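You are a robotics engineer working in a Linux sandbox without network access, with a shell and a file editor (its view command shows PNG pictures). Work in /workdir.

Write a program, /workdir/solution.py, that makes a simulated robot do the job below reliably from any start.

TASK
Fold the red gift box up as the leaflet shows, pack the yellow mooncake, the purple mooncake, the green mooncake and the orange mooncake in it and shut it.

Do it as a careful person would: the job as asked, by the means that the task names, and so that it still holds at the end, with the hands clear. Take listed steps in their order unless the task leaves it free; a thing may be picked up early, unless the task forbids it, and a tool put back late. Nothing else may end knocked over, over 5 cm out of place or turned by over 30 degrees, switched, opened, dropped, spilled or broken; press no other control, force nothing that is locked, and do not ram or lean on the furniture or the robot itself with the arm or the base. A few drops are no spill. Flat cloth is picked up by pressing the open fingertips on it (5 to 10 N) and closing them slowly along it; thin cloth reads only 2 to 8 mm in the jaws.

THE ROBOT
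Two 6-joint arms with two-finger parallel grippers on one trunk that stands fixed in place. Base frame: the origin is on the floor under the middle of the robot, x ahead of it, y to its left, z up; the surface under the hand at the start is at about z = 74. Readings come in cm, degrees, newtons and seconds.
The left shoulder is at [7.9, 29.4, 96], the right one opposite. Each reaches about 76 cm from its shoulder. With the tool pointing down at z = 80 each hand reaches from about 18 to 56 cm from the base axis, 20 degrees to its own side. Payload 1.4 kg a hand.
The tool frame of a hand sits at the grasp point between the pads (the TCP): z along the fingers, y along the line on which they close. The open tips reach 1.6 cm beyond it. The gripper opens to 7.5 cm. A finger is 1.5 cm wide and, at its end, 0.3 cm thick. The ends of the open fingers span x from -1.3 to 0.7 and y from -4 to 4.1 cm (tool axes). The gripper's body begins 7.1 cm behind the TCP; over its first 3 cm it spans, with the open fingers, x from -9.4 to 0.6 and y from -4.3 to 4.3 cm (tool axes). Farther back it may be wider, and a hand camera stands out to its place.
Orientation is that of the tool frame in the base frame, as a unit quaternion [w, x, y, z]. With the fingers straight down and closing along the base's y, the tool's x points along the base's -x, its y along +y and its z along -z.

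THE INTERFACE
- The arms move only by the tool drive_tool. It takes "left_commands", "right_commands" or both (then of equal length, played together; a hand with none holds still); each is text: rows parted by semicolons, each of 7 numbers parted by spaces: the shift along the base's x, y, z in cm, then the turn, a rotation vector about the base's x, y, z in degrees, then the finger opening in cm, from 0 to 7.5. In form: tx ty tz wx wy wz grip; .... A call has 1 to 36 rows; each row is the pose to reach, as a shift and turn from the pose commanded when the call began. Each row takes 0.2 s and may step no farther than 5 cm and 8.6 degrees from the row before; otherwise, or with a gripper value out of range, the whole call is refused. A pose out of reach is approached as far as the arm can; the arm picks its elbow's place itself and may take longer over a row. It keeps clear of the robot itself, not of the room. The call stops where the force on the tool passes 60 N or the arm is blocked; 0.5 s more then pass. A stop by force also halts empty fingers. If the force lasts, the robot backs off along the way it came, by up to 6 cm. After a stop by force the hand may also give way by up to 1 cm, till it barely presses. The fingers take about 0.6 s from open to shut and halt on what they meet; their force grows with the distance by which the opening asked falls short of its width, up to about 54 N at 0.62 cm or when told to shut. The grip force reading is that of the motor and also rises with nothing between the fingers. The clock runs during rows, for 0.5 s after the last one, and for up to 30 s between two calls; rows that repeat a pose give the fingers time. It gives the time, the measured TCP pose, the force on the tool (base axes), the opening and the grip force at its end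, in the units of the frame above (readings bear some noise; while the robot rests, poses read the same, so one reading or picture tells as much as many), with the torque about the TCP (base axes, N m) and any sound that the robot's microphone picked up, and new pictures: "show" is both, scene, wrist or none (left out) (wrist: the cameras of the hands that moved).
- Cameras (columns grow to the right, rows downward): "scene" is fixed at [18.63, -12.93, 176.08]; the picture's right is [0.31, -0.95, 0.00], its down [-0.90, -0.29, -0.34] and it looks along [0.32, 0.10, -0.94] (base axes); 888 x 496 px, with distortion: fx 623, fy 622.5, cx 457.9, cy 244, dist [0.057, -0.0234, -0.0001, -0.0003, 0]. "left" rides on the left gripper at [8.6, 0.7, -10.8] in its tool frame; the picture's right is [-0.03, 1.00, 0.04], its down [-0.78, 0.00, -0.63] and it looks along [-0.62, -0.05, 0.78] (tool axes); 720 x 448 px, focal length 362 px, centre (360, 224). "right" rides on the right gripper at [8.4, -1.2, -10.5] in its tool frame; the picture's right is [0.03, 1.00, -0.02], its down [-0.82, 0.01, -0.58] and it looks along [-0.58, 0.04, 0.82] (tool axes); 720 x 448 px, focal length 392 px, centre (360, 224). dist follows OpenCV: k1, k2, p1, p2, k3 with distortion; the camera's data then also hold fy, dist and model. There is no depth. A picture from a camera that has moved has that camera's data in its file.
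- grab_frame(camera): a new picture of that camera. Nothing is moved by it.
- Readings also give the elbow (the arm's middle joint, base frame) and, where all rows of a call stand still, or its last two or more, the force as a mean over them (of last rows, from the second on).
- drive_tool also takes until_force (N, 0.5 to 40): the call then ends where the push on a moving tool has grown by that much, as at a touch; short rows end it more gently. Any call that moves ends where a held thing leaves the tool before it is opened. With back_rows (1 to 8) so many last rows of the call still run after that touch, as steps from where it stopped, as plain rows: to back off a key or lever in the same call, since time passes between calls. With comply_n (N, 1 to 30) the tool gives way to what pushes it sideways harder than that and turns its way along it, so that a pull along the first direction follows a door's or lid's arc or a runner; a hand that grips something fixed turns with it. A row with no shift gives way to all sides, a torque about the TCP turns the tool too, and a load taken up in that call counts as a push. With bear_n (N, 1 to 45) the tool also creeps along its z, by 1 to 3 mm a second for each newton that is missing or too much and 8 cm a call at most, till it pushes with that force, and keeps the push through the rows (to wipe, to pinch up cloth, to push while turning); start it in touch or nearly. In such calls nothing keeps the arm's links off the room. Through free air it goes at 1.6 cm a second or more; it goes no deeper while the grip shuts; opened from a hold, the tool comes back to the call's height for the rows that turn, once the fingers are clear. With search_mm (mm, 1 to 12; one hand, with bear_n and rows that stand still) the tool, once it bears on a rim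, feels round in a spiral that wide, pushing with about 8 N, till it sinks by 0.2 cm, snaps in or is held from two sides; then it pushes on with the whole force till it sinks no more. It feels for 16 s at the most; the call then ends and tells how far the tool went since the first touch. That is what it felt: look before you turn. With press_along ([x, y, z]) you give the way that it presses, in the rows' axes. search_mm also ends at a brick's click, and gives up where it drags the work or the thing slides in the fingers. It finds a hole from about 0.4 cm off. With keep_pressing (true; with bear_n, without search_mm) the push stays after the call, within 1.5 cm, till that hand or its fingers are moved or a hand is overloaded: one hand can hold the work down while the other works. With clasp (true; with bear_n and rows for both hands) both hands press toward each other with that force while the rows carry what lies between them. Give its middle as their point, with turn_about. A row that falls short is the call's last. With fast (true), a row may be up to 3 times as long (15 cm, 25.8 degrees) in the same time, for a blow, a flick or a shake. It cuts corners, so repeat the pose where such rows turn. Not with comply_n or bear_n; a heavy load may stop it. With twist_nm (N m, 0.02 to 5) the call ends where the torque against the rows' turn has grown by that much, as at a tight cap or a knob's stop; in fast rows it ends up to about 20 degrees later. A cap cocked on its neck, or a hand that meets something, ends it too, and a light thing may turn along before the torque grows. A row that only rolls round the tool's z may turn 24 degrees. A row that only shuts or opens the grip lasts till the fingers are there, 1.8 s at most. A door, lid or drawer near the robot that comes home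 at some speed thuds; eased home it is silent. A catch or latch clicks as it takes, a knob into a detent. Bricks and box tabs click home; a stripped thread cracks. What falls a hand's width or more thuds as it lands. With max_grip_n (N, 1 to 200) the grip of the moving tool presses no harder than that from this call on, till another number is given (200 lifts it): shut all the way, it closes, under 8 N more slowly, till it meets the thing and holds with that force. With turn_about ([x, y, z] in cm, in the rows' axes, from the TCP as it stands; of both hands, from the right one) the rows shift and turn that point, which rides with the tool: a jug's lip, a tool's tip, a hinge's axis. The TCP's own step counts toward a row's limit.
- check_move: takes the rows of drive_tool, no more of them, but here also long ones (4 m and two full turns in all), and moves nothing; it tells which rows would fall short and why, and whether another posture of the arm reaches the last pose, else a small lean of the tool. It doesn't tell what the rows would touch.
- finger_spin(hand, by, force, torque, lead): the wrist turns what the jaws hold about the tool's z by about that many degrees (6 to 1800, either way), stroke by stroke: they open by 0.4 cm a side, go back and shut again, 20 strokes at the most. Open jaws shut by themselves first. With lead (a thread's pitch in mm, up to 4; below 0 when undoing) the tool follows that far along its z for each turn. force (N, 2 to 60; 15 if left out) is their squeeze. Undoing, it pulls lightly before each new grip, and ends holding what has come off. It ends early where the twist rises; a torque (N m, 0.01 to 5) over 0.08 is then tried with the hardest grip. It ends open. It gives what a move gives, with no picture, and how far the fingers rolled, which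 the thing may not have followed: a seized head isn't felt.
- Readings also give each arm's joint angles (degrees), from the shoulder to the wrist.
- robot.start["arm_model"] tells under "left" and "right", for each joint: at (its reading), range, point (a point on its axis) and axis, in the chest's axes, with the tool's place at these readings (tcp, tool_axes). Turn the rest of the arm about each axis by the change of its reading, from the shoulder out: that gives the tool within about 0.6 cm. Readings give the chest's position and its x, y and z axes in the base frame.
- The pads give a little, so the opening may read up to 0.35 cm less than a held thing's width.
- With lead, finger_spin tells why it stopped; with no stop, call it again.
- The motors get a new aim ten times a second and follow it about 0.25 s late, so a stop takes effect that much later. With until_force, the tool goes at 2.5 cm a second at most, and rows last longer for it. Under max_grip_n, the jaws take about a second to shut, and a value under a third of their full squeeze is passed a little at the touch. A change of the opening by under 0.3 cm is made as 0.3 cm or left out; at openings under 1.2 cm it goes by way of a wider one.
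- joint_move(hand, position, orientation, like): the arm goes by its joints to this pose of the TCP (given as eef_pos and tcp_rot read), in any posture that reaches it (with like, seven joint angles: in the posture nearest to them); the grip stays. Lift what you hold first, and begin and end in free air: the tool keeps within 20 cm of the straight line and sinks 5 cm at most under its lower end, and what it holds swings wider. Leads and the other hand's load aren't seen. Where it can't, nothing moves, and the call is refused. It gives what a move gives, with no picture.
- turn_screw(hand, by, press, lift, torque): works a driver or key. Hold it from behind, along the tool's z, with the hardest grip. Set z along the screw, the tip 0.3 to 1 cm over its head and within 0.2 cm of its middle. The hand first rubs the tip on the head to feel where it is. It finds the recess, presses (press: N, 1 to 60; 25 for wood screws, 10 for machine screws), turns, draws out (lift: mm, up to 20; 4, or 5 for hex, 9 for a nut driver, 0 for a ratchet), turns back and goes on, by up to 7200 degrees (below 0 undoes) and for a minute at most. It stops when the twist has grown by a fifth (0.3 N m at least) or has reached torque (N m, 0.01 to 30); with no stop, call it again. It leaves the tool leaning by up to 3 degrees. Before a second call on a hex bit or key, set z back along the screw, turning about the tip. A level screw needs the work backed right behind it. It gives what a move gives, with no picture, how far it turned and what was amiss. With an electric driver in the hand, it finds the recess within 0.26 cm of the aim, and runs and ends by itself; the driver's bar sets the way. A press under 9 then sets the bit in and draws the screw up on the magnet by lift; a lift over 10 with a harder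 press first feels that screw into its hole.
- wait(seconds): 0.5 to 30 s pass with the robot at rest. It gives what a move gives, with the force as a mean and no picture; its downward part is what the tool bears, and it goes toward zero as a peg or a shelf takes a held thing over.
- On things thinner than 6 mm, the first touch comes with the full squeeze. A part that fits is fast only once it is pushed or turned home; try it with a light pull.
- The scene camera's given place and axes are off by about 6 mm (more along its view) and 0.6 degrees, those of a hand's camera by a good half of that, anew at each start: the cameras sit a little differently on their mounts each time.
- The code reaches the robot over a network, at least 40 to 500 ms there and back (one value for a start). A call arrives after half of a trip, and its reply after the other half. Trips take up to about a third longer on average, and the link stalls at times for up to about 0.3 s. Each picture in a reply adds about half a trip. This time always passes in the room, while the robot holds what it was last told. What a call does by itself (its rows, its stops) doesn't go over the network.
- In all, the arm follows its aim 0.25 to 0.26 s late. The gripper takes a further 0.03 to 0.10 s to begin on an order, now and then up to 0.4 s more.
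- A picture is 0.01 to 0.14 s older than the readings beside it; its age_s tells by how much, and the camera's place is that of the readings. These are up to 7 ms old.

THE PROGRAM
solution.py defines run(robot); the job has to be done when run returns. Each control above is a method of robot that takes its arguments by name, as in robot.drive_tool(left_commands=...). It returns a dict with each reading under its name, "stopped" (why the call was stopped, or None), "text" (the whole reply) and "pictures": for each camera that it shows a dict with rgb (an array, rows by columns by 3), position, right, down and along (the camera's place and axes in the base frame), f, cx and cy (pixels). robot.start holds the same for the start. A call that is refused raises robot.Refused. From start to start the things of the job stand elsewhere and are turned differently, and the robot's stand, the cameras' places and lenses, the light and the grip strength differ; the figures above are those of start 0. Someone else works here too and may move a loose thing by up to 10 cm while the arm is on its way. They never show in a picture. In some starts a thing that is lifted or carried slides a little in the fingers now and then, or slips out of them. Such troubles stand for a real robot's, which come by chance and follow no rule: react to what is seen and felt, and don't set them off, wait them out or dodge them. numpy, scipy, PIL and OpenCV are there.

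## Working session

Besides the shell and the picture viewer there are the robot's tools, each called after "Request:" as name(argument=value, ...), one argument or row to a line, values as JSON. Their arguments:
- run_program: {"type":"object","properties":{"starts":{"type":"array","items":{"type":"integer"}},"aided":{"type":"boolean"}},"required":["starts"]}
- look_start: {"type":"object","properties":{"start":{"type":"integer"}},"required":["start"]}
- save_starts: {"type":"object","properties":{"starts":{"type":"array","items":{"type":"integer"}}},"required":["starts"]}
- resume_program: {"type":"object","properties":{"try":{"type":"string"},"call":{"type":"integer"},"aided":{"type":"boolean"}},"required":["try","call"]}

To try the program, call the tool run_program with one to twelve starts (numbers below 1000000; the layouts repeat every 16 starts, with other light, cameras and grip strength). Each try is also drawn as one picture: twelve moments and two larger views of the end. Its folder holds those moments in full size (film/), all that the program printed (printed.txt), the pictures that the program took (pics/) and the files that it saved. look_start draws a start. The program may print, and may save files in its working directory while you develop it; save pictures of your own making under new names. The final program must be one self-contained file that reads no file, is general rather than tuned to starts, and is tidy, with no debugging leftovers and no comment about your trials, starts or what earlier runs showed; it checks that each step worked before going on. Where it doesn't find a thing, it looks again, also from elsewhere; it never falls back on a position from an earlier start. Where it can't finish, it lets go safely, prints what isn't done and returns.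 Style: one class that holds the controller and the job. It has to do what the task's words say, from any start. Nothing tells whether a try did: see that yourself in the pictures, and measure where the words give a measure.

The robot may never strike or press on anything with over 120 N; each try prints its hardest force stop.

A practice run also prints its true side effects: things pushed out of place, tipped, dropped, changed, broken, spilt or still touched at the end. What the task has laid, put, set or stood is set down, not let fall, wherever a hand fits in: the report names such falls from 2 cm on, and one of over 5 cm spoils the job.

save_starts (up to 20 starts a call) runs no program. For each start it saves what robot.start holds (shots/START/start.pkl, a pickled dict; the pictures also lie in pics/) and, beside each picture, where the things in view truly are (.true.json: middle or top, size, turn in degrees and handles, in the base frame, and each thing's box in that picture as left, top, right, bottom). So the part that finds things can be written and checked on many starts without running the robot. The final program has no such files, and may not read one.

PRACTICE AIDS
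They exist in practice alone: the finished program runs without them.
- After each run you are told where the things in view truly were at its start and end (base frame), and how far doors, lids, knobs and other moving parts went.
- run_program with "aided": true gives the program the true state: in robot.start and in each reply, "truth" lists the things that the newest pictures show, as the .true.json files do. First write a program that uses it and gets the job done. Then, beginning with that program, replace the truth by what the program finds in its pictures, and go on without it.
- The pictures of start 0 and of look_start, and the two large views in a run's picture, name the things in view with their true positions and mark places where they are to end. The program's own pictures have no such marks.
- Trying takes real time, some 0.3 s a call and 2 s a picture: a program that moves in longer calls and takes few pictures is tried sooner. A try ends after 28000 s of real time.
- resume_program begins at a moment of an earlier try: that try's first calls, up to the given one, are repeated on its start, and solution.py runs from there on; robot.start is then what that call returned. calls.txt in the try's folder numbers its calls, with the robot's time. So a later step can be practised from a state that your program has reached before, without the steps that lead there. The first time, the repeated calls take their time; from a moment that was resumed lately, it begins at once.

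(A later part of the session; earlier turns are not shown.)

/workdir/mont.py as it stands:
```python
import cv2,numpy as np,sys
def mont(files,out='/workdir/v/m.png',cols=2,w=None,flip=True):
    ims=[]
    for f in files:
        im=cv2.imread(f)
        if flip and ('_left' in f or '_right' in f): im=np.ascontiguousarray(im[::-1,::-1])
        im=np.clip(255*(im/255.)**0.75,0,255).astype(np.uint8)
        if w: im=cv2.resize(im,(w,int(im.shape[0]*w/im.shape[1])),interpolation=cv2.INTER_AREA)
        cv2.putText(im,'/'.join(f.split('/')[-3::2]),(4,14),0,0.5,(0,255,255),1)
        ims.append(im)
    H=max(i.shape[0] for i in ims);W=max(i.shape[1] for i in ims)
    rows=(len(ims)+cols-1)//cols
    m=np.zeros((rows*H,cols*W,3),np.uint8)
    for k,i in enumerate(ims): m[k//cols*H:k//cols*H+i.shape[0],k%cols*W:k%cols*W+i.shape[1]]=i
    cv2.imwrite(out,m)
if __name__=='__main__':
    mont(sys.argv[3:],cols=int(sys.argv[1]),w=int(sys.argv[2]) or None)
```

View /workdir/v/m.png

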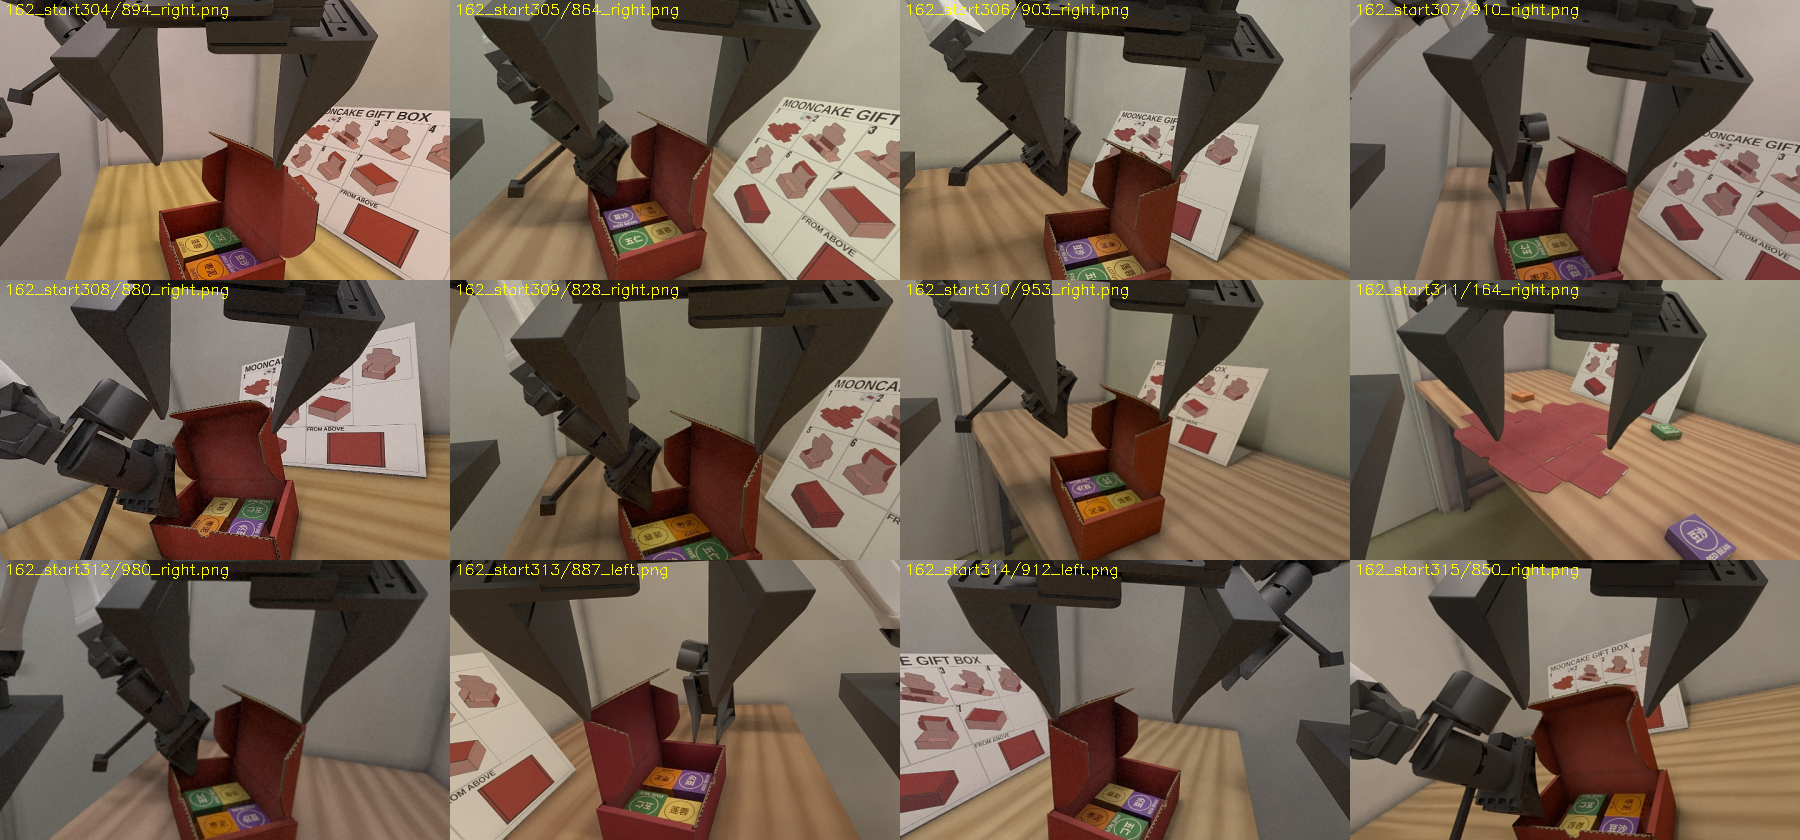

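```bash
cd /workdir && cp job.py solution_162.py && rm -rf src_162 && cp -r src src_162 && cat src/e_cake.py
```

```text
    # ------------------------------------------------------------------------ the mooncakes

    def on_table(self, points):
        """Points in the frame of the leaflet, which stands square at the back of the table."""
        return (points - self.leaflet[:3]) @ turn(Z * self.leaflet[3])

    @staticmethod
    def nearer_hand(place):
        return 'left' if place[1] > 0 else 'right'

    def may_be(self, name, square):
        """Whether a square has the hue of this cake and is not known to be another one."""
        lowest, highest = CAKE_HUES[name]
        return lowest < square.hue < highest and self.apart(square.place, self.cakes_but(name)) > 4

    @staticmethod
    def apart(place, others):
        return min((np.linalg.norm(place[:2] - other[:2]) for other in others), default=np.inf)

    def sight(self, name, view, least):
        """The places on the table that look like this cake in a view."""
        for square in self.squares(view, np.array([40, 0, self.state[2]]), 75, .35, [self.cake_size - .1], range(0, 90, 15)):
            back, side, _ = self.on_table(square.place[:3])
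            if (self.table_front - 10 < back < 25 * (abs(side) > LEAFLET_HALF + 5) and abs(side) < TABLE_HALF
                    and square.score > least and self.may_be(name, square)):
                yield square.place

    def measure(self, view, place, name, leniency):
        """Fits a square block to the edges near a place; gives nothing unless it is this cake."""
        pose, chance = self.camera_pose(self.state, view), np.random.default_rng(0)
        image = np.log(view.picture['rgb'].astype(np.float32) + 15)
        unit = np.array([(x, y, z) for z in (1, 0) for x, y in ((.5, -.5), (.5, .5), (-.5, .5), (-.5, -.5))])
        starts, ends = np.r_[0:8, 0:4], np.array([1, 2, 3, 0, 5, 6, 7, 4, 4, 5, 6, 7])

        def corners(blocks):
            x, y, heading, size, height = blocks.T[..., None]
            u, v = size * unit[:, 0], size * unit[:, 1]
            return np.stack([x + u * cos(heading) - v * sin(heading), y + u * sin(heading) + v * cos(heading),
                             place[2] + height * unit[:, 2]], -1)

        def rate(blocks, reach):
            points = corners(blocks)
            facing = ((points[:, :4] - points[:, [3, 0, 1, 2]]) * (pose[0] - points[:, :4])).sum(2) > 0
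            pixels = project(view.picture, pose, points)
            along = pixels[:, ends] - pixels[:, starts]
            length = np.linalg.norm(along, axis=2) + 1e-6
            normal = (along[..., ::-1] * (reach, -reach) / length[..., None])[:, :, None]
            line = pixels[:, starts, None] + along[:, :, None] * np.linspace(.08, .92, 8)[:, None]
            smooth = cv2.GaussianBlur(image, (0, 0), reach / 2)
            one, other, free = (sample(plane, spots.reshape(len(blocks), -1, 2)).reshape(len(blocks), 12, 8, -1)
                                for plane, spots in ((smooth, line + normal), (smooth, line - normal), (view.free, line)))
            step = ((one - other) * (free > 0)).mean(2)
            step = np.linalg.norm(2 * step - 1.3 * step.mean(2, keepdims=True), axis=2)
            weight = np.c_[facing | True, facing, (facing != np.roll(facing, 1, 1)) / 2]
            return (weight * step / (step + .25)).sum(1) / weight.sum(1)

        blocks = np.c_[place[:2] + chance.uniform(-2.5, 2.5, (9000, 2)), chance.uniform(0, 90, 9000),
                       np.tile((self.cake_size, CAKE_HEIGHT), (9000, 1))]
        for reach in (5, 4, 3, 2.5, 2, 1.6, 1.4, 1.2):
            scores = rate(blocks, reach)
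            best = blocks[np.argsort(-scores)[:int(3 * reach ** 2)]]
            blocks = best[chance.integers(len(best), size=1500)] + chance.normal(size=(1500, 5)) * (1, 1, 15, .8, .4) * reach / 30
            blocks[:, 3:] = np.clip(blocks[:, 3:], (4.9, 2.1), (6.2, 2.8))
        x, y, heading, size, _ = best[0]
        place = np.array([x, y, place[2], place[3] + wrap(heading - place[3], 90)])
        hue, saturation = self.top_tint(view, place)
        square = Square(scores.max(), place, size, hue)
        if square.score > .52 - leniency and saturation > .1 and self.may_be(name, square):
            return square

    def top_tint(self, view, place, front=-2):
        """The colour that shows where the top of a cake would be."""
        spots = np.array([(x, y, CAKE_HEIGHT) for x in np.linspace(front, 2, 9) for y in np.linspace(-2, 2, 9)])
        pixels = project(view.picture, self.camera_pose(self.state, view), spots[None] @ turn(Z * place[3]).T + place[:3])
        return self.tint(view.camera, sample(view.picture['rgb'], pixels))

    def look_at(self, place, aheads=(20, 35, 5, 50, -10, -20), yaws=(0, -40, 40, -80, 80)):
        """A view of a place on the table from above, past the robot's trunk."""
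        hand = self.nearer_hand(place)
        frame = np.r_[place[:3], bearing(*(place[:3] - shoulder(hand))[:2])]
        ways = [self.gazing(tool(yaw, ahead), 0 * Z, distance) for distance in (28, 36) for ahead in aheads for yaw in yaws]
        rays = np.array([self.frame(hand, frame)[1] @ (way.at + way.axes @ EYE) for way in ways])
        gaps = place[0] + rays[:, 0] / rays[:, 2] * (TRUNK[1, 2] - place[2]) - TRUNK[1, 0]
        ways = [way for way, gap in zip(ways, gaps) if gap >= min(3, np.median(gaps))]
        self.travel(hand, self.roomiest(hand, ways, place=frame), frame)
        self.idle.add(hand)
        return self.view(hand)

    def hints(self, name, last, least):
        """Where a cake may be: where it lay last, else where a camera shows it, else where a search finds it."""
        search = [self.leaflet[:3] + turn(Z * self.leaflet[3]) @ (back, k * side, 0)
                  for back, side in ((-33, 34), (-14, 28), (-20, 42), (-33, 10)) for k in (1, -1)]
        yield from last
        yield from self.sight(name, self.view('scene'), least)
        for spot in last + search:
            yield from islice(self.sight(name, self.look_at(spot), least), 2)
            yield from self.sight(name, self.view('scene'), least)

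    def locate(self, name):
        """Finds a cake and measures it from close by; a second search goes after fainter signs."""
        last = [self.cakes.pop(name)] if name in self.cakes else []
        for least, leniency in ((.42, 0), (.28, .05)):
            ruled_out = []
            for hint in self.hints(name, last, least):
                if self.apart(hint, ruled_out) < 2.5:
                    continue
                ruled_out.append(hint)
                cake = (self.measure(self.look_at(hint), hint, name, leniency)
                        or self.measure(self.look_at(hint, yaws=(60, -60, 20)), hint, name, leniency))
                if cake:
                    self.sizes_seen.append(cake.size)
                    self.cakes[name], self.cake_size = cake.place, np.percentile(self.sizes_seen, 25)
                    return cake.place
        raise Unfinished(f'the {name} mooncake is not to be found')

    def grasp(self, hand, name, place, aheads):
        """The best waypoint with the jaws astride a cake, in the cake's frame, and the room that it leaves."""
        things = self.things(name)
        ways = [Way(turn(Z * yaw) @ (min(.3, (25 - ahead) / 30), 0, .7), tool(yaw, ahead), 7.5)
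                for ahead in aheads for yaw in (0, 90, -90, 180)]
        return max(((way, round(self.room(hand, way, things, 3.5, place), 1)) for way in ways), key=lambda pair: pair[1])

    def strain(self, hand, name, place, aheads):
        """How hard it is for a hand to take a cake at a place."""
        return 20 * max(0, .3 - self.grasp(hand, name, place, aheads)[1]) + 3 * (hand != self.nearer_hand(place))

    def close_in(self, hand, way, name, height, leniency):
        """Brings the jaws over a cake and finds it from there; its size in the picture tells how far off it is."""
        place = self.cakes[name]
        for _ in range(3):
            self.travel(hand, way._replace(at=way.at + height * (Z - way.axes[:, 2])), place)
            self.settle(hand)
            self.idle.add(hand)
            view = self.view(hand)
            cake = self.measure(view, place, name, leniency)
            if not cake or abs(cake.place[3] - place[3]) > 10:
                return None
            eye = self.camera_pose(self.state, view)[0]
            aimed, place = place, np.r_[eye + (cake.place[:3] - eye) * self.cake_size / cake.size, cake.place[3]]
            if np.linalg.norm(place[:2] - aimed[:2]) < 1.5:
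                return place

    def pick(self, hand, name, aheads):
        """Takes a cake gently and lifts it; tells the hand's pose in the frame of the cake."""
        # In the hand's shadow a cake may hardly stand out from the table.
        for height, leniency in ((3, 0), (4.5, .06), (6, .1), (2.5, .14), (4, .2)):
            way, room = self.grasp(hand, name, self.locate(name), aheads)
            if room < -2:
                break
            place = self.close_in(hand, way, name, height, leniency)
            if place is None:
                continue
            self.move(hand, way._replace(at=way.at + 2.6 * Z), place=place, speed=1)
            self.settle(hand)
            self.move(hand, way, place=place, speed=.7)
            caught = self.nip(hand)
            if not caught:
                self.move(hand, Way(grip=7.5))
            held = Way(*self.tip(hand, place=place))
            self.move(hand, Way(way.at + 4 * Z), place=place, speed=.7)
            if caught and self.holds_cake(hand):
                quarter = turn(-Z * 90 * round(bearing(*held.axes[:2, 1]) / 90 - 1))
                del self.cakes[name]
                self.idle.discard(hand)
                self.carried[hand] = name, held, place
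                return Way(quarter @ held.at, quarter @ held.axes)
            self.move(hand, Way(grip=7.5))
        raise Unfinished(f'the {name} mooncake cannot be picked up')

    def tap(self, hand, opening):
        """Sets the jaws by way of wider openings, as they leave small changes out."""
        self.play(hand, [(self.aim[hand], opening + more, self.push[hand]) for more in (.7, .7, .25, .25, 0, 0)], max_grip_n=200)

    def nip(self, hand):
        """Closes on a cake notch by notch until it resists.

        Jaws that are kept from their opening eat into soft food, so each notch is asked for by an opening above it."""
        self.move(hand, Way(grip=self.cake_size + .6), Way(), max_grip_n=CAKE_GRIP)
        for rise in (.2, .25, .3, None):     # fingertips that rub on the table keep the jaws open
            if self.width(hand) < self.cake_size + .75:
                break
            if not rise:
                return False
            self.move(hand, Way(self.tip(hand, self.aim[hand])[0] + rise * Z), *[Way()] * 4)
        self.tap(hand, self.cake_size + .45)
        for opening in self.width(hand) - NOTCH * np.arange(.3, 9):
            self.tap(hand, opening)
            if self.reading[hand + '_gripper_force'] > CAKE_GRIP:
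                break
        return self.holds_cake(hand)

    def holds_cake(self, hand):
        """Where the jaws feel nothing, they make sure by shutting gently."""
        if self.reading[hand + '_gripper_force'] < CAKE_GRIP / 3:
            self.squeeze(hand, CAKE_GRIP)
            self.dwell(2)
        return self.width(hand) > self.cake_size / 2

    def put(self, hand, held, place, route=((0, 4), (0, .5))):
        """Sets the cake down by way of points before and above its place; tells whether it was held to the end."""
        name = self.carried[hand][0]
        first, *ways = (held._replace(at=held.at + (x, 0, z)) for x, z in route)
        self.travel(hand, first, place)
        self.settle(hand)
        kept = self.holds_cake(hand)
        if kept:
            for way in ways:
                self.move(hand, way, place=place, speed=.6)
                self.settle(hand)
            self.move(hand, Way(ways[-1].at - (route[-1][1] + .25) * Z), Way(), place=place, speed=.3)
            self.move(hand, Way(grip=self.width(hand) + .9), Way(), Way(), place=place)
            self.move(hand, Way(first.at + Z), place=place, speed=1)
        del self.carried[hand]
        self.move(hand, Way(grip=7.5))
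        self.cakes[name] = place
        self.idle.add(hand)
        return kept

    def bother(self, name, place, boxes):
        """How much a cake at this place is in the way, and how hard it is to take up for packing."""
        return 4 * self.intrusion(place, boxes) + max(self.strain(self.nearer_hand(place), name, place, [ahead]) for ahead in SLOPES)

    @staticmethod
    def intrusion(place, boxes):
        """How far a place lies within the room that the hands need around the box at any of its places."""
        x, y, _ = np.array([(place[:3] - box[:3]) @ turn(Z * box[3]) for box in boxes]).T
        return np.min([np.interp(x, (16, 24), (36, 29)) - np.abs(y), x + 21, 36 - x], 0).max(initial=0)

    def free_spots(self, hand, name, boxes):
        """Places on a hand's side of the table at which a cake may wait, each after its cost."""
        spots = []
        for back, side in np.mgrid[self.table_front + 6:5:2, -54:55:2].reshape(2, -1).T:
            at = self.leaflet[:3] + turn(Z * self.leaflet[3]) @ (back, side, 0)
            out = (at - shoulder(hand))[:2]
            gap = self.apart(at, self.cakes_but(name))
            cost = (8 * max(0, 11 - gap) + (np.linalg.norm(out) - 42) ** 2 / 50 + max(0, abs(side) - 48)
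                    + 10 * max(0, self.table_front + 4 + abs(side) / 10 - back))
            if hand == self.nearer_hand(at):
                spots.append((cost, np.r_[at, bearing(*out)]))
        spots.sort(key=lambda spot: spot[0] + 4 * self.intrusion(spot[1], boxes))
        return [(cost + self.bother(name, spot, boxes), spot) for cost, spot in spots[:30]]

    def set_aside(self, name, boxes):
        """Moves a cake to where it is out of the way and easy to take up again, as long as that gains anything."""
        for _ in range(3):
            start = self.cakes[name] if name in self.cakes else self.locate(name)
            bother = self.bother(name, start, boxes)
            spots = {hand: self.free_spots(hand, name, boxes) if bother > 6 else [] for hand in SIDE}
            choices = [(cost + self.strain(hand, name, start, ANY_SLOPE), hand)
                       for hand in SIDE for cost, _ in sorted(spots[hand], key=lambda spot: spot[0])[:1] if cost + 4 < bother]
            if not choices:
                break
            hand = min(choices)[1]
            held, things = self.pick(hand, name, ANY_SLOPE), self.things()
            _, spot = min(spots[hand], key=lambda spot: spot[0] - 20 * min(.5, self.room(hand, held, things, 3.5, spot[1])))
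            self.put(hand, held, spot)
            self.locate(name)
        self.cleared.add(name)

    def lies_at(self, name, place):
        """Looks, from up to three sides, whether the top of this cake, not red card, shows at a place in the box."""
        lowest, highest = CAKE_HUES[name]
        tints = (self.top_tint(self.look_at(place, (20, 5, 28), [yaw]), place, 0) for yaw in (0, -40, 30))
        return any(lowest < hue < highest and saturation > .2 for hue, saturation in tints)

    def pack(self, name, end, side):
        """Lays a cake into a quarter of the box, as far back as it goes, so that the tuck finds room in front."""
        def strain(hand):
            return self.strain(hand, name, self.cakes[name], [SLOPES[end > 0]])

        if name not in self.cakes or min(map(strain, SIDE)) > 25:
            self.set_aside(name, [self.state[:4]])
        hand = min(SIDE, key=strain)
        held = self.pick(hand, name, [SLOPES[end > 0]])
        size = self.cake_size
        self.expect()
        self.inspect(OTHER[hand], 'front wall')
        x = FLOOR_X - CARD / 2 - size * (1 - end / 2)
        place = np.r_[self.state[:3] + turn(Z * self.state[3]) @ (x, side * (size / 2 + .9), CARD), self.state[3]]
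        spare = min(2, 2 * (FLOOR_X - CARD / 2 - size))
        route = [(-1.2, WALL + 1.5), (-1.2, .5)] if end > 0 else [(0, WALL + 1.5), (0, 4), (-spare, 3.6), (-spare, .5)]
        if self.put(hand, held, place, route + [(.6, .4)]) and self.lies_at(name, place):
            self.packed.add(name)
```

```bash
cd /workdir && cat ct.py | head -40; ls runs/162_start311/pics | grep png | tr '\n' ' '; head -c 1500 runs/162_start311/calls.txt
```

```text
import sys,re
L=[l.split() for l in open('runs/%s/calls.txt'%sys.argv[1])]
t={int(l[0]):(float(l[1]),l[3][0]) for l in L if l and l[0].isdigit()};t[0]=(0,'')
if len(sys.argv)>2: print(' '.join('%d:%s%.1f'%(i,t[i][1],t[i][0]-t[i-1][0]) for i in range(int(sys.argv[2]),int(sys.argv[3])+1)))
else: print(sys.argv[1],[(i,t[i][0],round(t[i][0]-t[i-1][0],1)) for i in t if i and (t[i][1]=='w' and 1.95<t[i][0]-t[i-1][0]<3 or t[i][1]=='j')])
000_left.png 000_right.png 000_scene.png 004_left.png 006_left.png 009_left.png 011_left.png 014_left.png 018_right.png 020_right.png 023_right.png 025_right.png 028_right.png 030_scene.png 031_scene.png 033_right.png 034_scene.png 037_left.png 038_scene.png 041_left.png 042_scene.png 044_left.png 047_left.png 054_left.png 089_left.png 092_left.png 098_left.png 101_left.png 103_left.png 104_scene.png 106_left.png 108_left.png 117_left.png 118_right.png 119_scene.png 121_left.png 122_scene.png 124_left.png 132_left.png 134_right.png 135_scene.png 137_left.png 138_scene.png 140_left.png 148_left.png 149_right.png 150_scene.png 152_left.png 153_scene.png 155_left.png 163_left.png 164_right.png 165_scene.png 167_left.png 168_scene.png 1 3.3 s drive_tool
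2 7.6 s drive_tool
3 8.0 s grab_frame
4 11.2 s drive_tool
5 11.6 s grab_frame
6 14.1 s drive_tool
7 14.5 s grab_frame
8 17.4 s drive_tool
9 17.8 s grab_frame
10 20.6 s drive_tool
11 21.0 s grab_frame
12 23.1 s drive_tool
13 27.8 s drive_tool
14 28.2 s grab_frame
15 31.4 s drive_tool
16 31.8 s grab_frame
17 34.4 s drive_tool
18 34.8 s grab_frame
19 37.9 s drive_tool
20 38.3 s grab_frame
21 43.1 s drive_tool
22 43.5 s grab_frame
23 45.8 s drive_tool
24 46.1 s grab_frame
25 48.4 s grab_frame
26 51.6 s drive_tool
27 52.0 s grab_frame
28 52.8 s grab_frame
29 58.1 s drive_tool
30 58.5 s grab_frame
31 59.3 s grab_frame
32 64.4 s drive_tool
33 64.8 s grab_frame
34 65.6 s grab_frame
35 68.6 s drive_tool
36 69.0 s grab_frame
37 73.4 s drive_tool
38 73.8 s grab_frame
39 76.1 s drive_tool
40 77.2 s drive_tool
41 78.3 s drive_tool
42 79.4 s drive_tool
43 80.5 s drive_tool
44 80.8 s grab_frame
45 82.8 s drive_tool
46 83.8 s drive_tool
47 84.9 s drive_tool
48 86.0 s drive_tool
49 87.3 s drive_tool
50 89.0 s drive_tool
51 90.7 s drive_tool
52 93.2 s drive_tool
53 95.7 s drive_tool
54 98.2 s drive_tool
55 100.7 s drive_tool
56 103.0 s drive_tool
57 105.1 s drive_tool
58 107.9 s drive_tool
59 110.0 s drive_tool
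60 113.9 s drive_tool
61 115.0 s drive_tool
62 116.1 s drive_tool
63 117.2 s drive_tool
64 118.3 s drive_tool
65 120.4 s drive_tool
66 121.5 s drive_tool
67 123.2 s drive_tool
68 125.5 s drive_tool
69 127.6 s drive_tool
70 128.7 s drive_tool
71 130.7 s drive_tool
72 1
```

```bash
cd /workdir && P=runs/162_start311/pics; python3 mont.py 3 600 $P/000_scene.png $P/104_scene.png $P/106_left.png $P/108_left.png $P/117_left.png $P/119_scene.png $P/121_left.png $P/124_left.png $P/132_left.png $P/137_left.png $P/140_left.png $P/168_scene.png; python3 ct.py 162_start311 85 147
```

```text
85:g0.8 86:d2.4 87:g0.4 88:d2.5 89:g0.3 90:d5.9 91:d2.5 92:d1.1 93:d1.1 94:d2.5 95:d2.5 96:g0.4 97:g0.6 98:g0.6 99:d7.0 100:g0.3 101:g0.6 102:d5.4 103:g0.4 104:d5.6 105:d2.7 106:d1.1 107:d1.1 108:d2.5 109:d2.7 110:g0.4 111:g0.6 112:g0.6 113:d6.9 114:g0.4 115:g0.5 116:d5.5 117:g0.4 118:d5.7 119:d2.7 120:d1.1 121:d1.0 122:d2.5 123:d2.8 124:g0.4 125:g0.6 126:g0.5 127:d7.1 128:g0.4 129:g0.5 130:d5.5 131:g0.4 132:d5.8 133:d2.9 134:d1.0 135:d1.1 136:d2.6 137:d2.7 138:g0.4 139:g0.5 140:g0.6 141:d7.3 142:g0.4 143:g0.6 144:d2.5 145:d2.8 146:d1.0 147:d1.1
```

View /workdir/v/m.png

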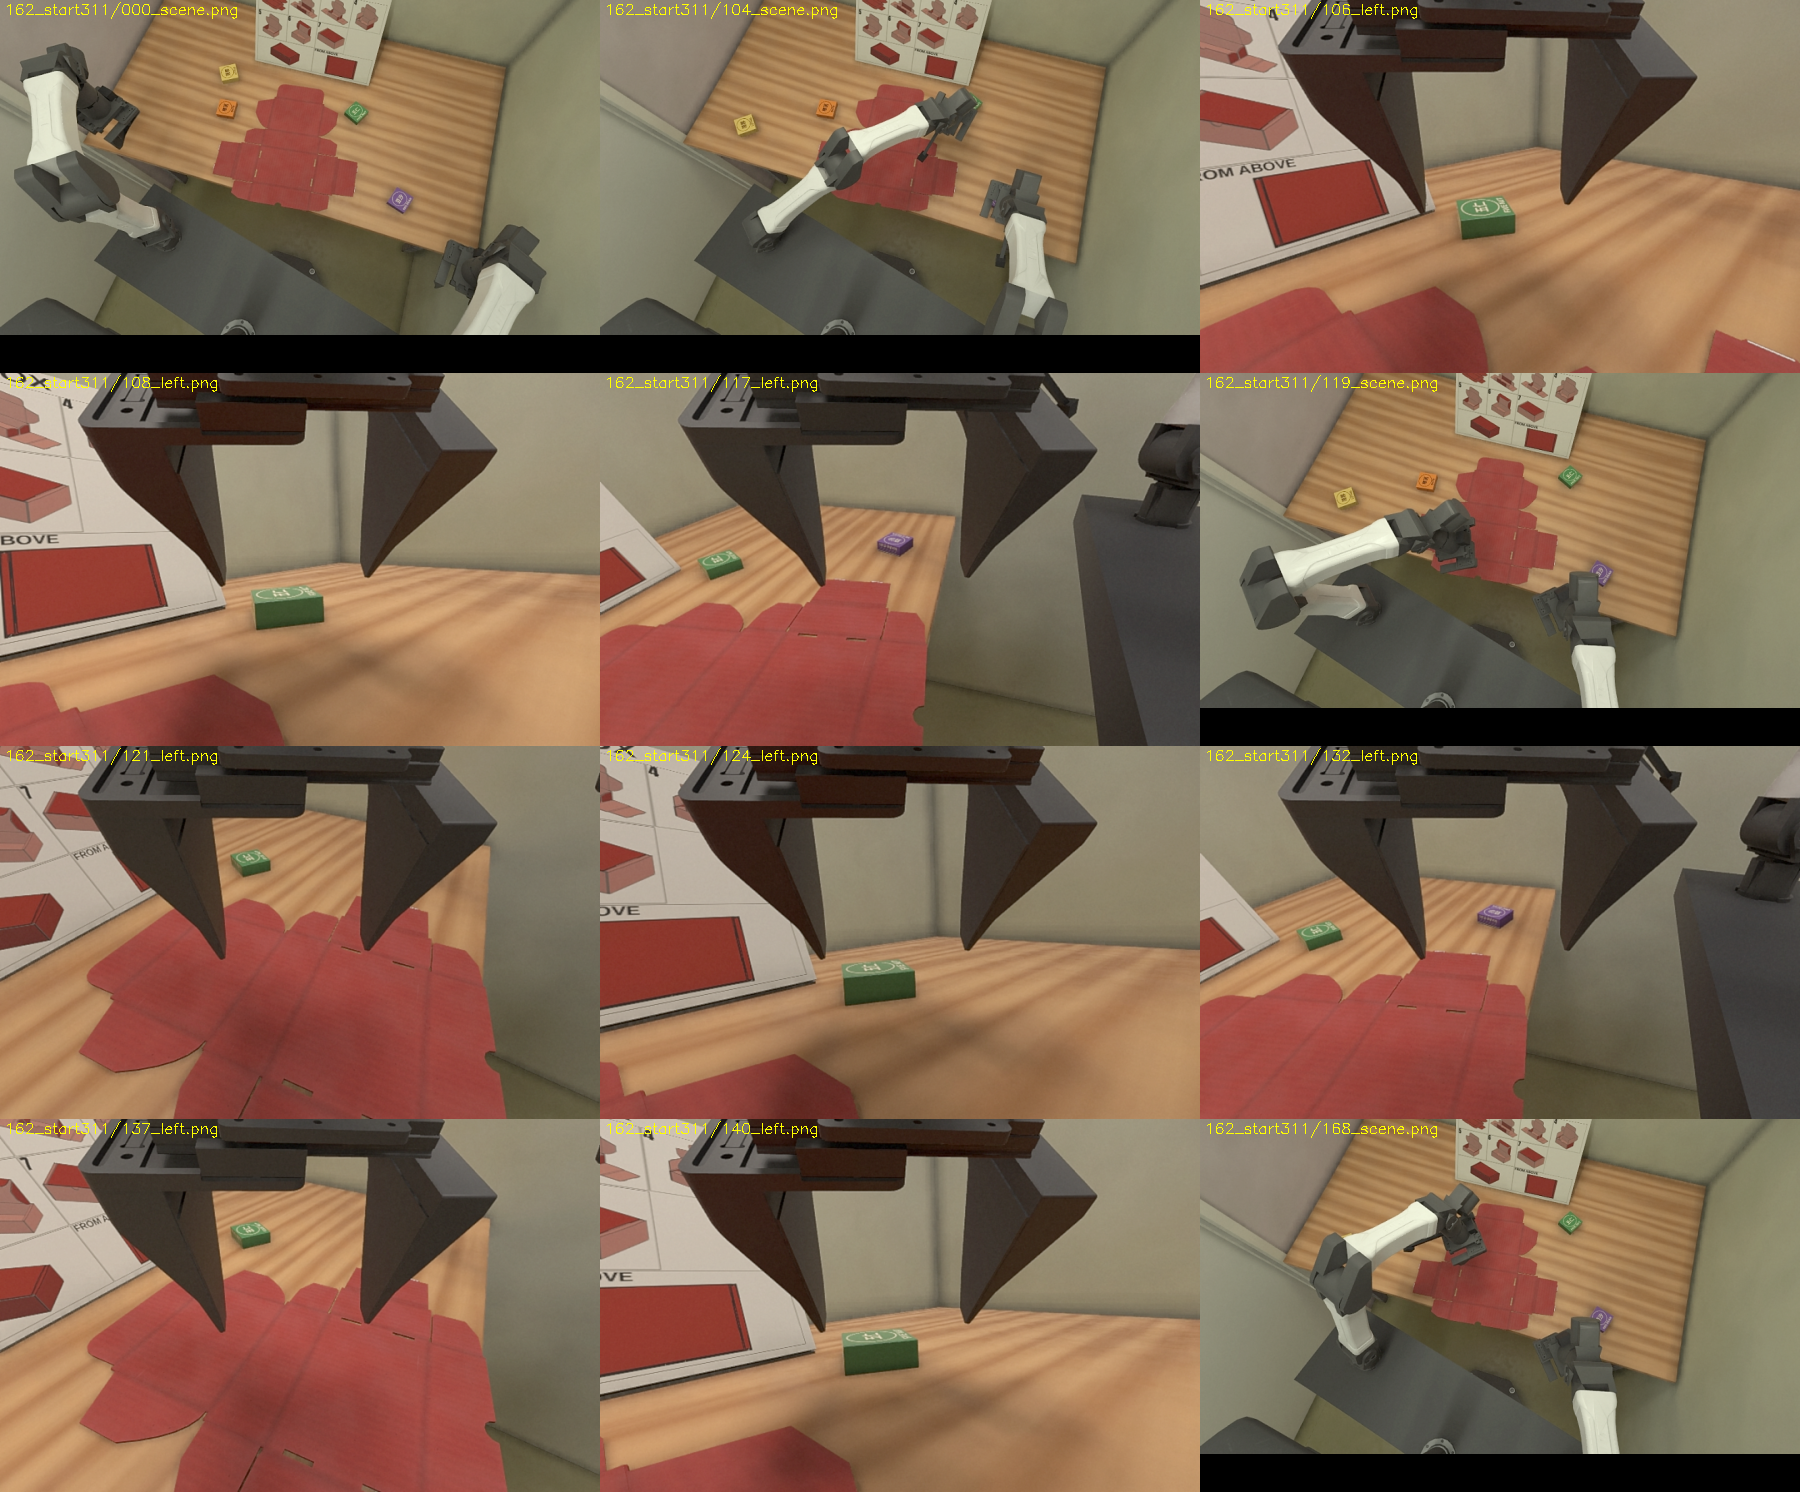

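```bash
cd /workdir && cat src/f_main.py
```

```text
    # ------------------------------------------------------------------------ the job

    def until(self, aim, done, action, tries=3):
        """Repeats an action until its aim is met; after a mishap the hands let go and the box is found anew."""
        mishap = False
        for tries_left in range(tries, -1, -1):
            try:
                if mishap:
                    self.clear_hands()
                    self.refind()
                    self.inspect(self.first, 'back wall')
                if done():
                    return
                if tries_left:
                    mishap = False
                    action()
            except Unfinished as trouble:
                print(f'In trying to {aim}, {trouble}.')
                mishap = True
        raise Unfinished(f'I could not {aim}')

    def clear_hands(self):
        """Sets down and lets go of everything; a hand that is hindered tries again after the other."""
        for hand in sorted(SIDE, key=lambda hand: hand in self.holding) * 2:
            try:
                if hand in self.carried:
                    self.put(hand, *self.carried[hand][1:])
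                if hand not in self.idle:
                    self.let_go(hand)
                self.park(hand)
            except (Unfinished, self.robot.Refused) as trouble:
                print(f'In drawing back, {trouble}.')

    def release(self):
        for hand in list(self.holding):
            self.let_go(hand)

    def bend(self, panel, least, action):
        self.until('fold the ' + panel, lambda: self.angle(panel) > least, action, 4)

    def best_place(self, depth, cramp):
        """The place for the box, near the middle and with so much room before the leaflet, that cramps the arms least."""
        def cost(place):
            corners = self.on_table(place[:3] + spots @ turn(Z * place[3])[:, :2].T)[:, 0]
            return (np.sum(((place - (44, 0, place[2], 0)) / (2, 5, 1, 7)) ** 2) + np.linalg.norm(place[:2] - self.state[:2]) / 5
                    + max(0, self.table_front - 6 - corners.min()) ** 2 / 4 + max(0, corners.max()) ** 2 * 2)

        spots = np.array([(x, k * y) for x, y in ((-8, 10), (depth, 10)) for k in (1, -1)]
                         + [(-2, 24 * k) for hand, k in SIDE.items() if self.angle(hand + ' inner wall') < 10])
        places = [np.array([x, y, self.state[2], heading]) for x in range(61 - depth, 49) for y in range(-16, 17, 2)
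                  for heading in range(-12, 13, 3) if abs(heading) < depth / 2]
        least, best = np.inf, None
        for place in sorted(places, key=cost):
            if cost(place) >= least:
                break
            total = cost(place) + cramp(place)
            if total < least:
                least, best = total, place
        return best

    def flat_bench(self, dragger, lifter):
        """The place to which one hand can draw the flat blank by its side flap, and where one reaches under a wing."""
        def cramp(place):
            gaps = [self.clearance(hand, self.solve(hand, way, place), 0, obstacles)[3:].min()
                    for hand, way in ((dragger, self.on_side_flap(37, 9, 4)), (lifter, self.on_wing(0, 37, 9, 4)))]
            reach = np.linalg.norm((place[:3] + self.frame(lifter, place)[1] @ (20, 11, 0) - shoulder(lifter))[:2])
            return sum(4 * max(0, .5 - gap) ** 2 for gap in gaps) + max(0, reach - 51) ** 2

        obstacles = self.things()
        return self.best_place(32, cramp)

    def bench(self, hands=SIDE, depth=19):
        """The place at which above all these hands keep clear of the leaflet and the walls in their next work."""
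        def cramp(hand, place):
            ways = ([self.astride_flap(hand, hand + ' lid wing', 0, 0, 6)] if hand + ' inner wall' in self.locked
                    else [Way(np.array([11, y, 2]), tool(0, 0, 55)) for y in (13, 17.2)])
            gap = min(self.clearance(hand, self.solve(hand, way, place), 0, obstacles)[-1] for way in ways)
            reach = np.linalg.norm((place[:3] + self.frame(hand, place)[1] @ Y * FLOOR_Y - shoulder(hand))[:2])
            return np.clip(.5 - gap, 0, None if hand in hands else 4) ** 2 + 3 * bool(self.locked) * max(0, 40 - reach) ** 2

        obstacles = self.things()
        return self.best_place(depth, lambda place: sum(cramp(hand, place) for hand in SIDE))

    def bring_to(self, place, slide, hand, slack=1):
        def near(slack):
            return (np.abs(self.state[:4] - place) / slack < (2, 3, 9, 7)).all()

        limits = iter(slack * np.array([1, 1.3, 2, 2.5]))
        self.until('slide the box into reach', lambda: near(next(limits)), lambda: slide(hand, place))

    def recentre(self, hand, slack=1.6):
        self.bring_to(self.bench([hand]), self.slide_tray, self.first, slack)

    def make_room(self):
        for name in CAKE_HUES:
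            self.locate(name)
        boxes = self.state[:4].copy(), self.bench()
        for name in sorted(self.cakes, key=lambda name: self.intrusion(self.cakes[name], boxes)):
            self.until(f'move the {name} mooncake aside', lambda: name in self.cleared, lambda: self.set_aside(name, boxes), 4)

    def fold_end_walls(self):
        self.expect()
        self.inspect(self.nearer_hand(self.state), 'back wall')
        hand = self.first = max(SIDE, key=self.wing_room)
        if self.wing_room(hand) < 4:
            hand = self.first = min(SIDE, key=lambda hand: abs(self.on_table(shoulder(hand))[1]))
            dragger = max(SIDE, key=self.side_room)
            self.bring_to(self.flat_bench(dragger, hand), self.drag_blank, dragger, 2)
        self.bend('back wall', 25, lambda: self.lift_back_wall(hand))
        self.bring_to(self.bench([hand], 26), self.slide_blank, hand)
        self.bend('back wall', 50, lambda: self.push_back_wall(hand))
        self.bring_to(self.bench([hand]), self.slide_blank, hand)
        self.release()
        self.bend('front wall', 30, lambda: self.lift_front_wall(max(SIDE, key=self.front_room)))
        self.bend('front wall', 72, lambda: self.fold_front_wall(OTHER[hand]))

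    def front_room(self, hand):
        return (self.room(hand, Way(np.array([-11, 4.3, 3]), tool(-90, 32, -35), 7), self.things(), 9)
                + 2 * self.side_room(OTHER[hand]))

    def side_room(self, hand):
        return self.room(hand, self.on_side_flap(37, 3.6, 4), self.things(), 9)

    def wing_room(self, hand):
        ways = [Way(np.array([20, 11, 0]), tool(0, 33, inward), 7) for inward in (5, -48)]
        ways += [self.on_wing(78 * t, 42, 1.8, 0, 95 * t) for t in (0, .5, 1)]
        return sum(self.room(hand, way, self.things(), 9) for way in ways)

    def fold_ears(self):
        for hand in SIDE:
            self.bend_side_flap(hand)
        for hand, slack in ((OTHER[self.first], 1), (self.first, 2)):
            self.recentre(hand, slack)
            for wall in END:
                self.bend(f'{hand} {wall} ear', 75, lambda: self.fold_ear(hand, wall))

    def fold_side_walls(self):
        for hand in (self.first, OTHER[self.first]):
            self.until(f'lock the {hand} wall', lambda: hand + ' inner wall' in self.locked, lambda: self.fold_side(hand))
        self.let_go(self.first)
        self.slide_box(hand, self.bench())
        self.release()
        self.expect({'lid': 0}, spread=5)
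        self.inspect(self.first, 'lid')

    def fold_side(self, hand):
        helper, wall = OTHER[hand], hand + ' outer wall'
        self.expect()
        self.inspect(hand, wall)
        self.recentre(hand, 2.5)
        self.bend(wall, 35, lambda: self.raise_side(hand))
        if hand == self.first and helper in self.holding:
            self.draw_near(helper)
            self.release()
        self.steady(hand, self.hold_wall if self.locked else self.hold_ear, wall)
        self.roll_side(hand)
        if hand == self.first:
            self.let_go(helper)
            self.expect({'back wall': 83}, 1, 3)
            self.inspect(helper, 'front wall')
            self.hold_front(helper, 0)
        self.latch(hand)
        if hand == self.first:
            self.let_go(helper)
            self.move(hand, Way(push=-18 * Z))

    def latch(self, hand):
        if not self.seat_tabs(hand):
            self.let_go(hand, 7.5)
            self.move(hand, Way(self.tip(hand)[0] + 5 * Z))
            self.expect({f'{hand} {name}': angle for name, angle in zip(SIDE_WALL, (52, 36, 70))})
            raise Unfinished(f'the tabs of the {hand} wall did not click')
        angles = dict(zip([f'{hand} {name}' for name in (*SIDE_WALL, 'front ear', 'back ear')] + ['front wall'],
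                          (89.6, 87, 93, 89.6, 89.6, 88)))
        self.locked |= set(angles)
        self.expect(angles, 1, 1)

    def pack_cakes(self):
        for end, side in ((1, 1), (1, -1), (-1, 1), (-1, -1)):
            name = max((name for name in CAKE_HUES if name not in self.packed),
                       key=lambda name: side * np.sign(self.cakes[name][1]) * 50 + end * self.cakes[name][0])
            self.until(f'pack the {name} mooncake', lambda: name in self.packed, lambda: self.pack(name, end, side), 5)

    def fold_lid_flaps(self):
        self.bend('tuck flap', 48, lambda: self.twist('left', 'tuck flap', 116))
        for hand in SIDE:
            self.bend(hand + ' lid wing', 90, lambda: self.fold_wing(hand))
        self.release()

    def close_box(self):
        def hand():
            return 'left' if self.state[3] > self.state[1] else 'right'

        def attempt():
            if self.angle('lid') > 15:
                self.open_lid(hand())
                self.release()
            self.fold_lid_flaps()
            self.shut_lid(hand())

        self.until('tuck the lid in', lambda: min(map(self.angle, ('lid', 'tuck flap'))) > 72, attempt, 4)
        self.until('press the lid home', lambda: self.lid_home, lambda: self.press_lid(hand()), 2)

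    def run(self):
        steps = {'find the blank': self.survey, 'find the mooncakes and make room': self.make_room,
                 'stand the front and back walls up': self.fold_end_walls, 'turn the ears in': self.fold_ears,
                 'roll the side walls over': self.fold_side_walls, 'pack the mooncakes': self.pack_cakes,
                 'fold the wings and the tuck': self.fold_lid_flaps, 'shut the lid': self.close_box}
        try:
            for aim, step in list(steps.items()):
                step()
                del steps[aim]
        except (Unfinished, self.robot.Refused) as trouble:
            print(f'Stopped, as {trouble}. Not done: {"; ".join(steps)}.')
        self.clear_hands()


def run(robot):
    GiftBoxJob(robot).run()
```

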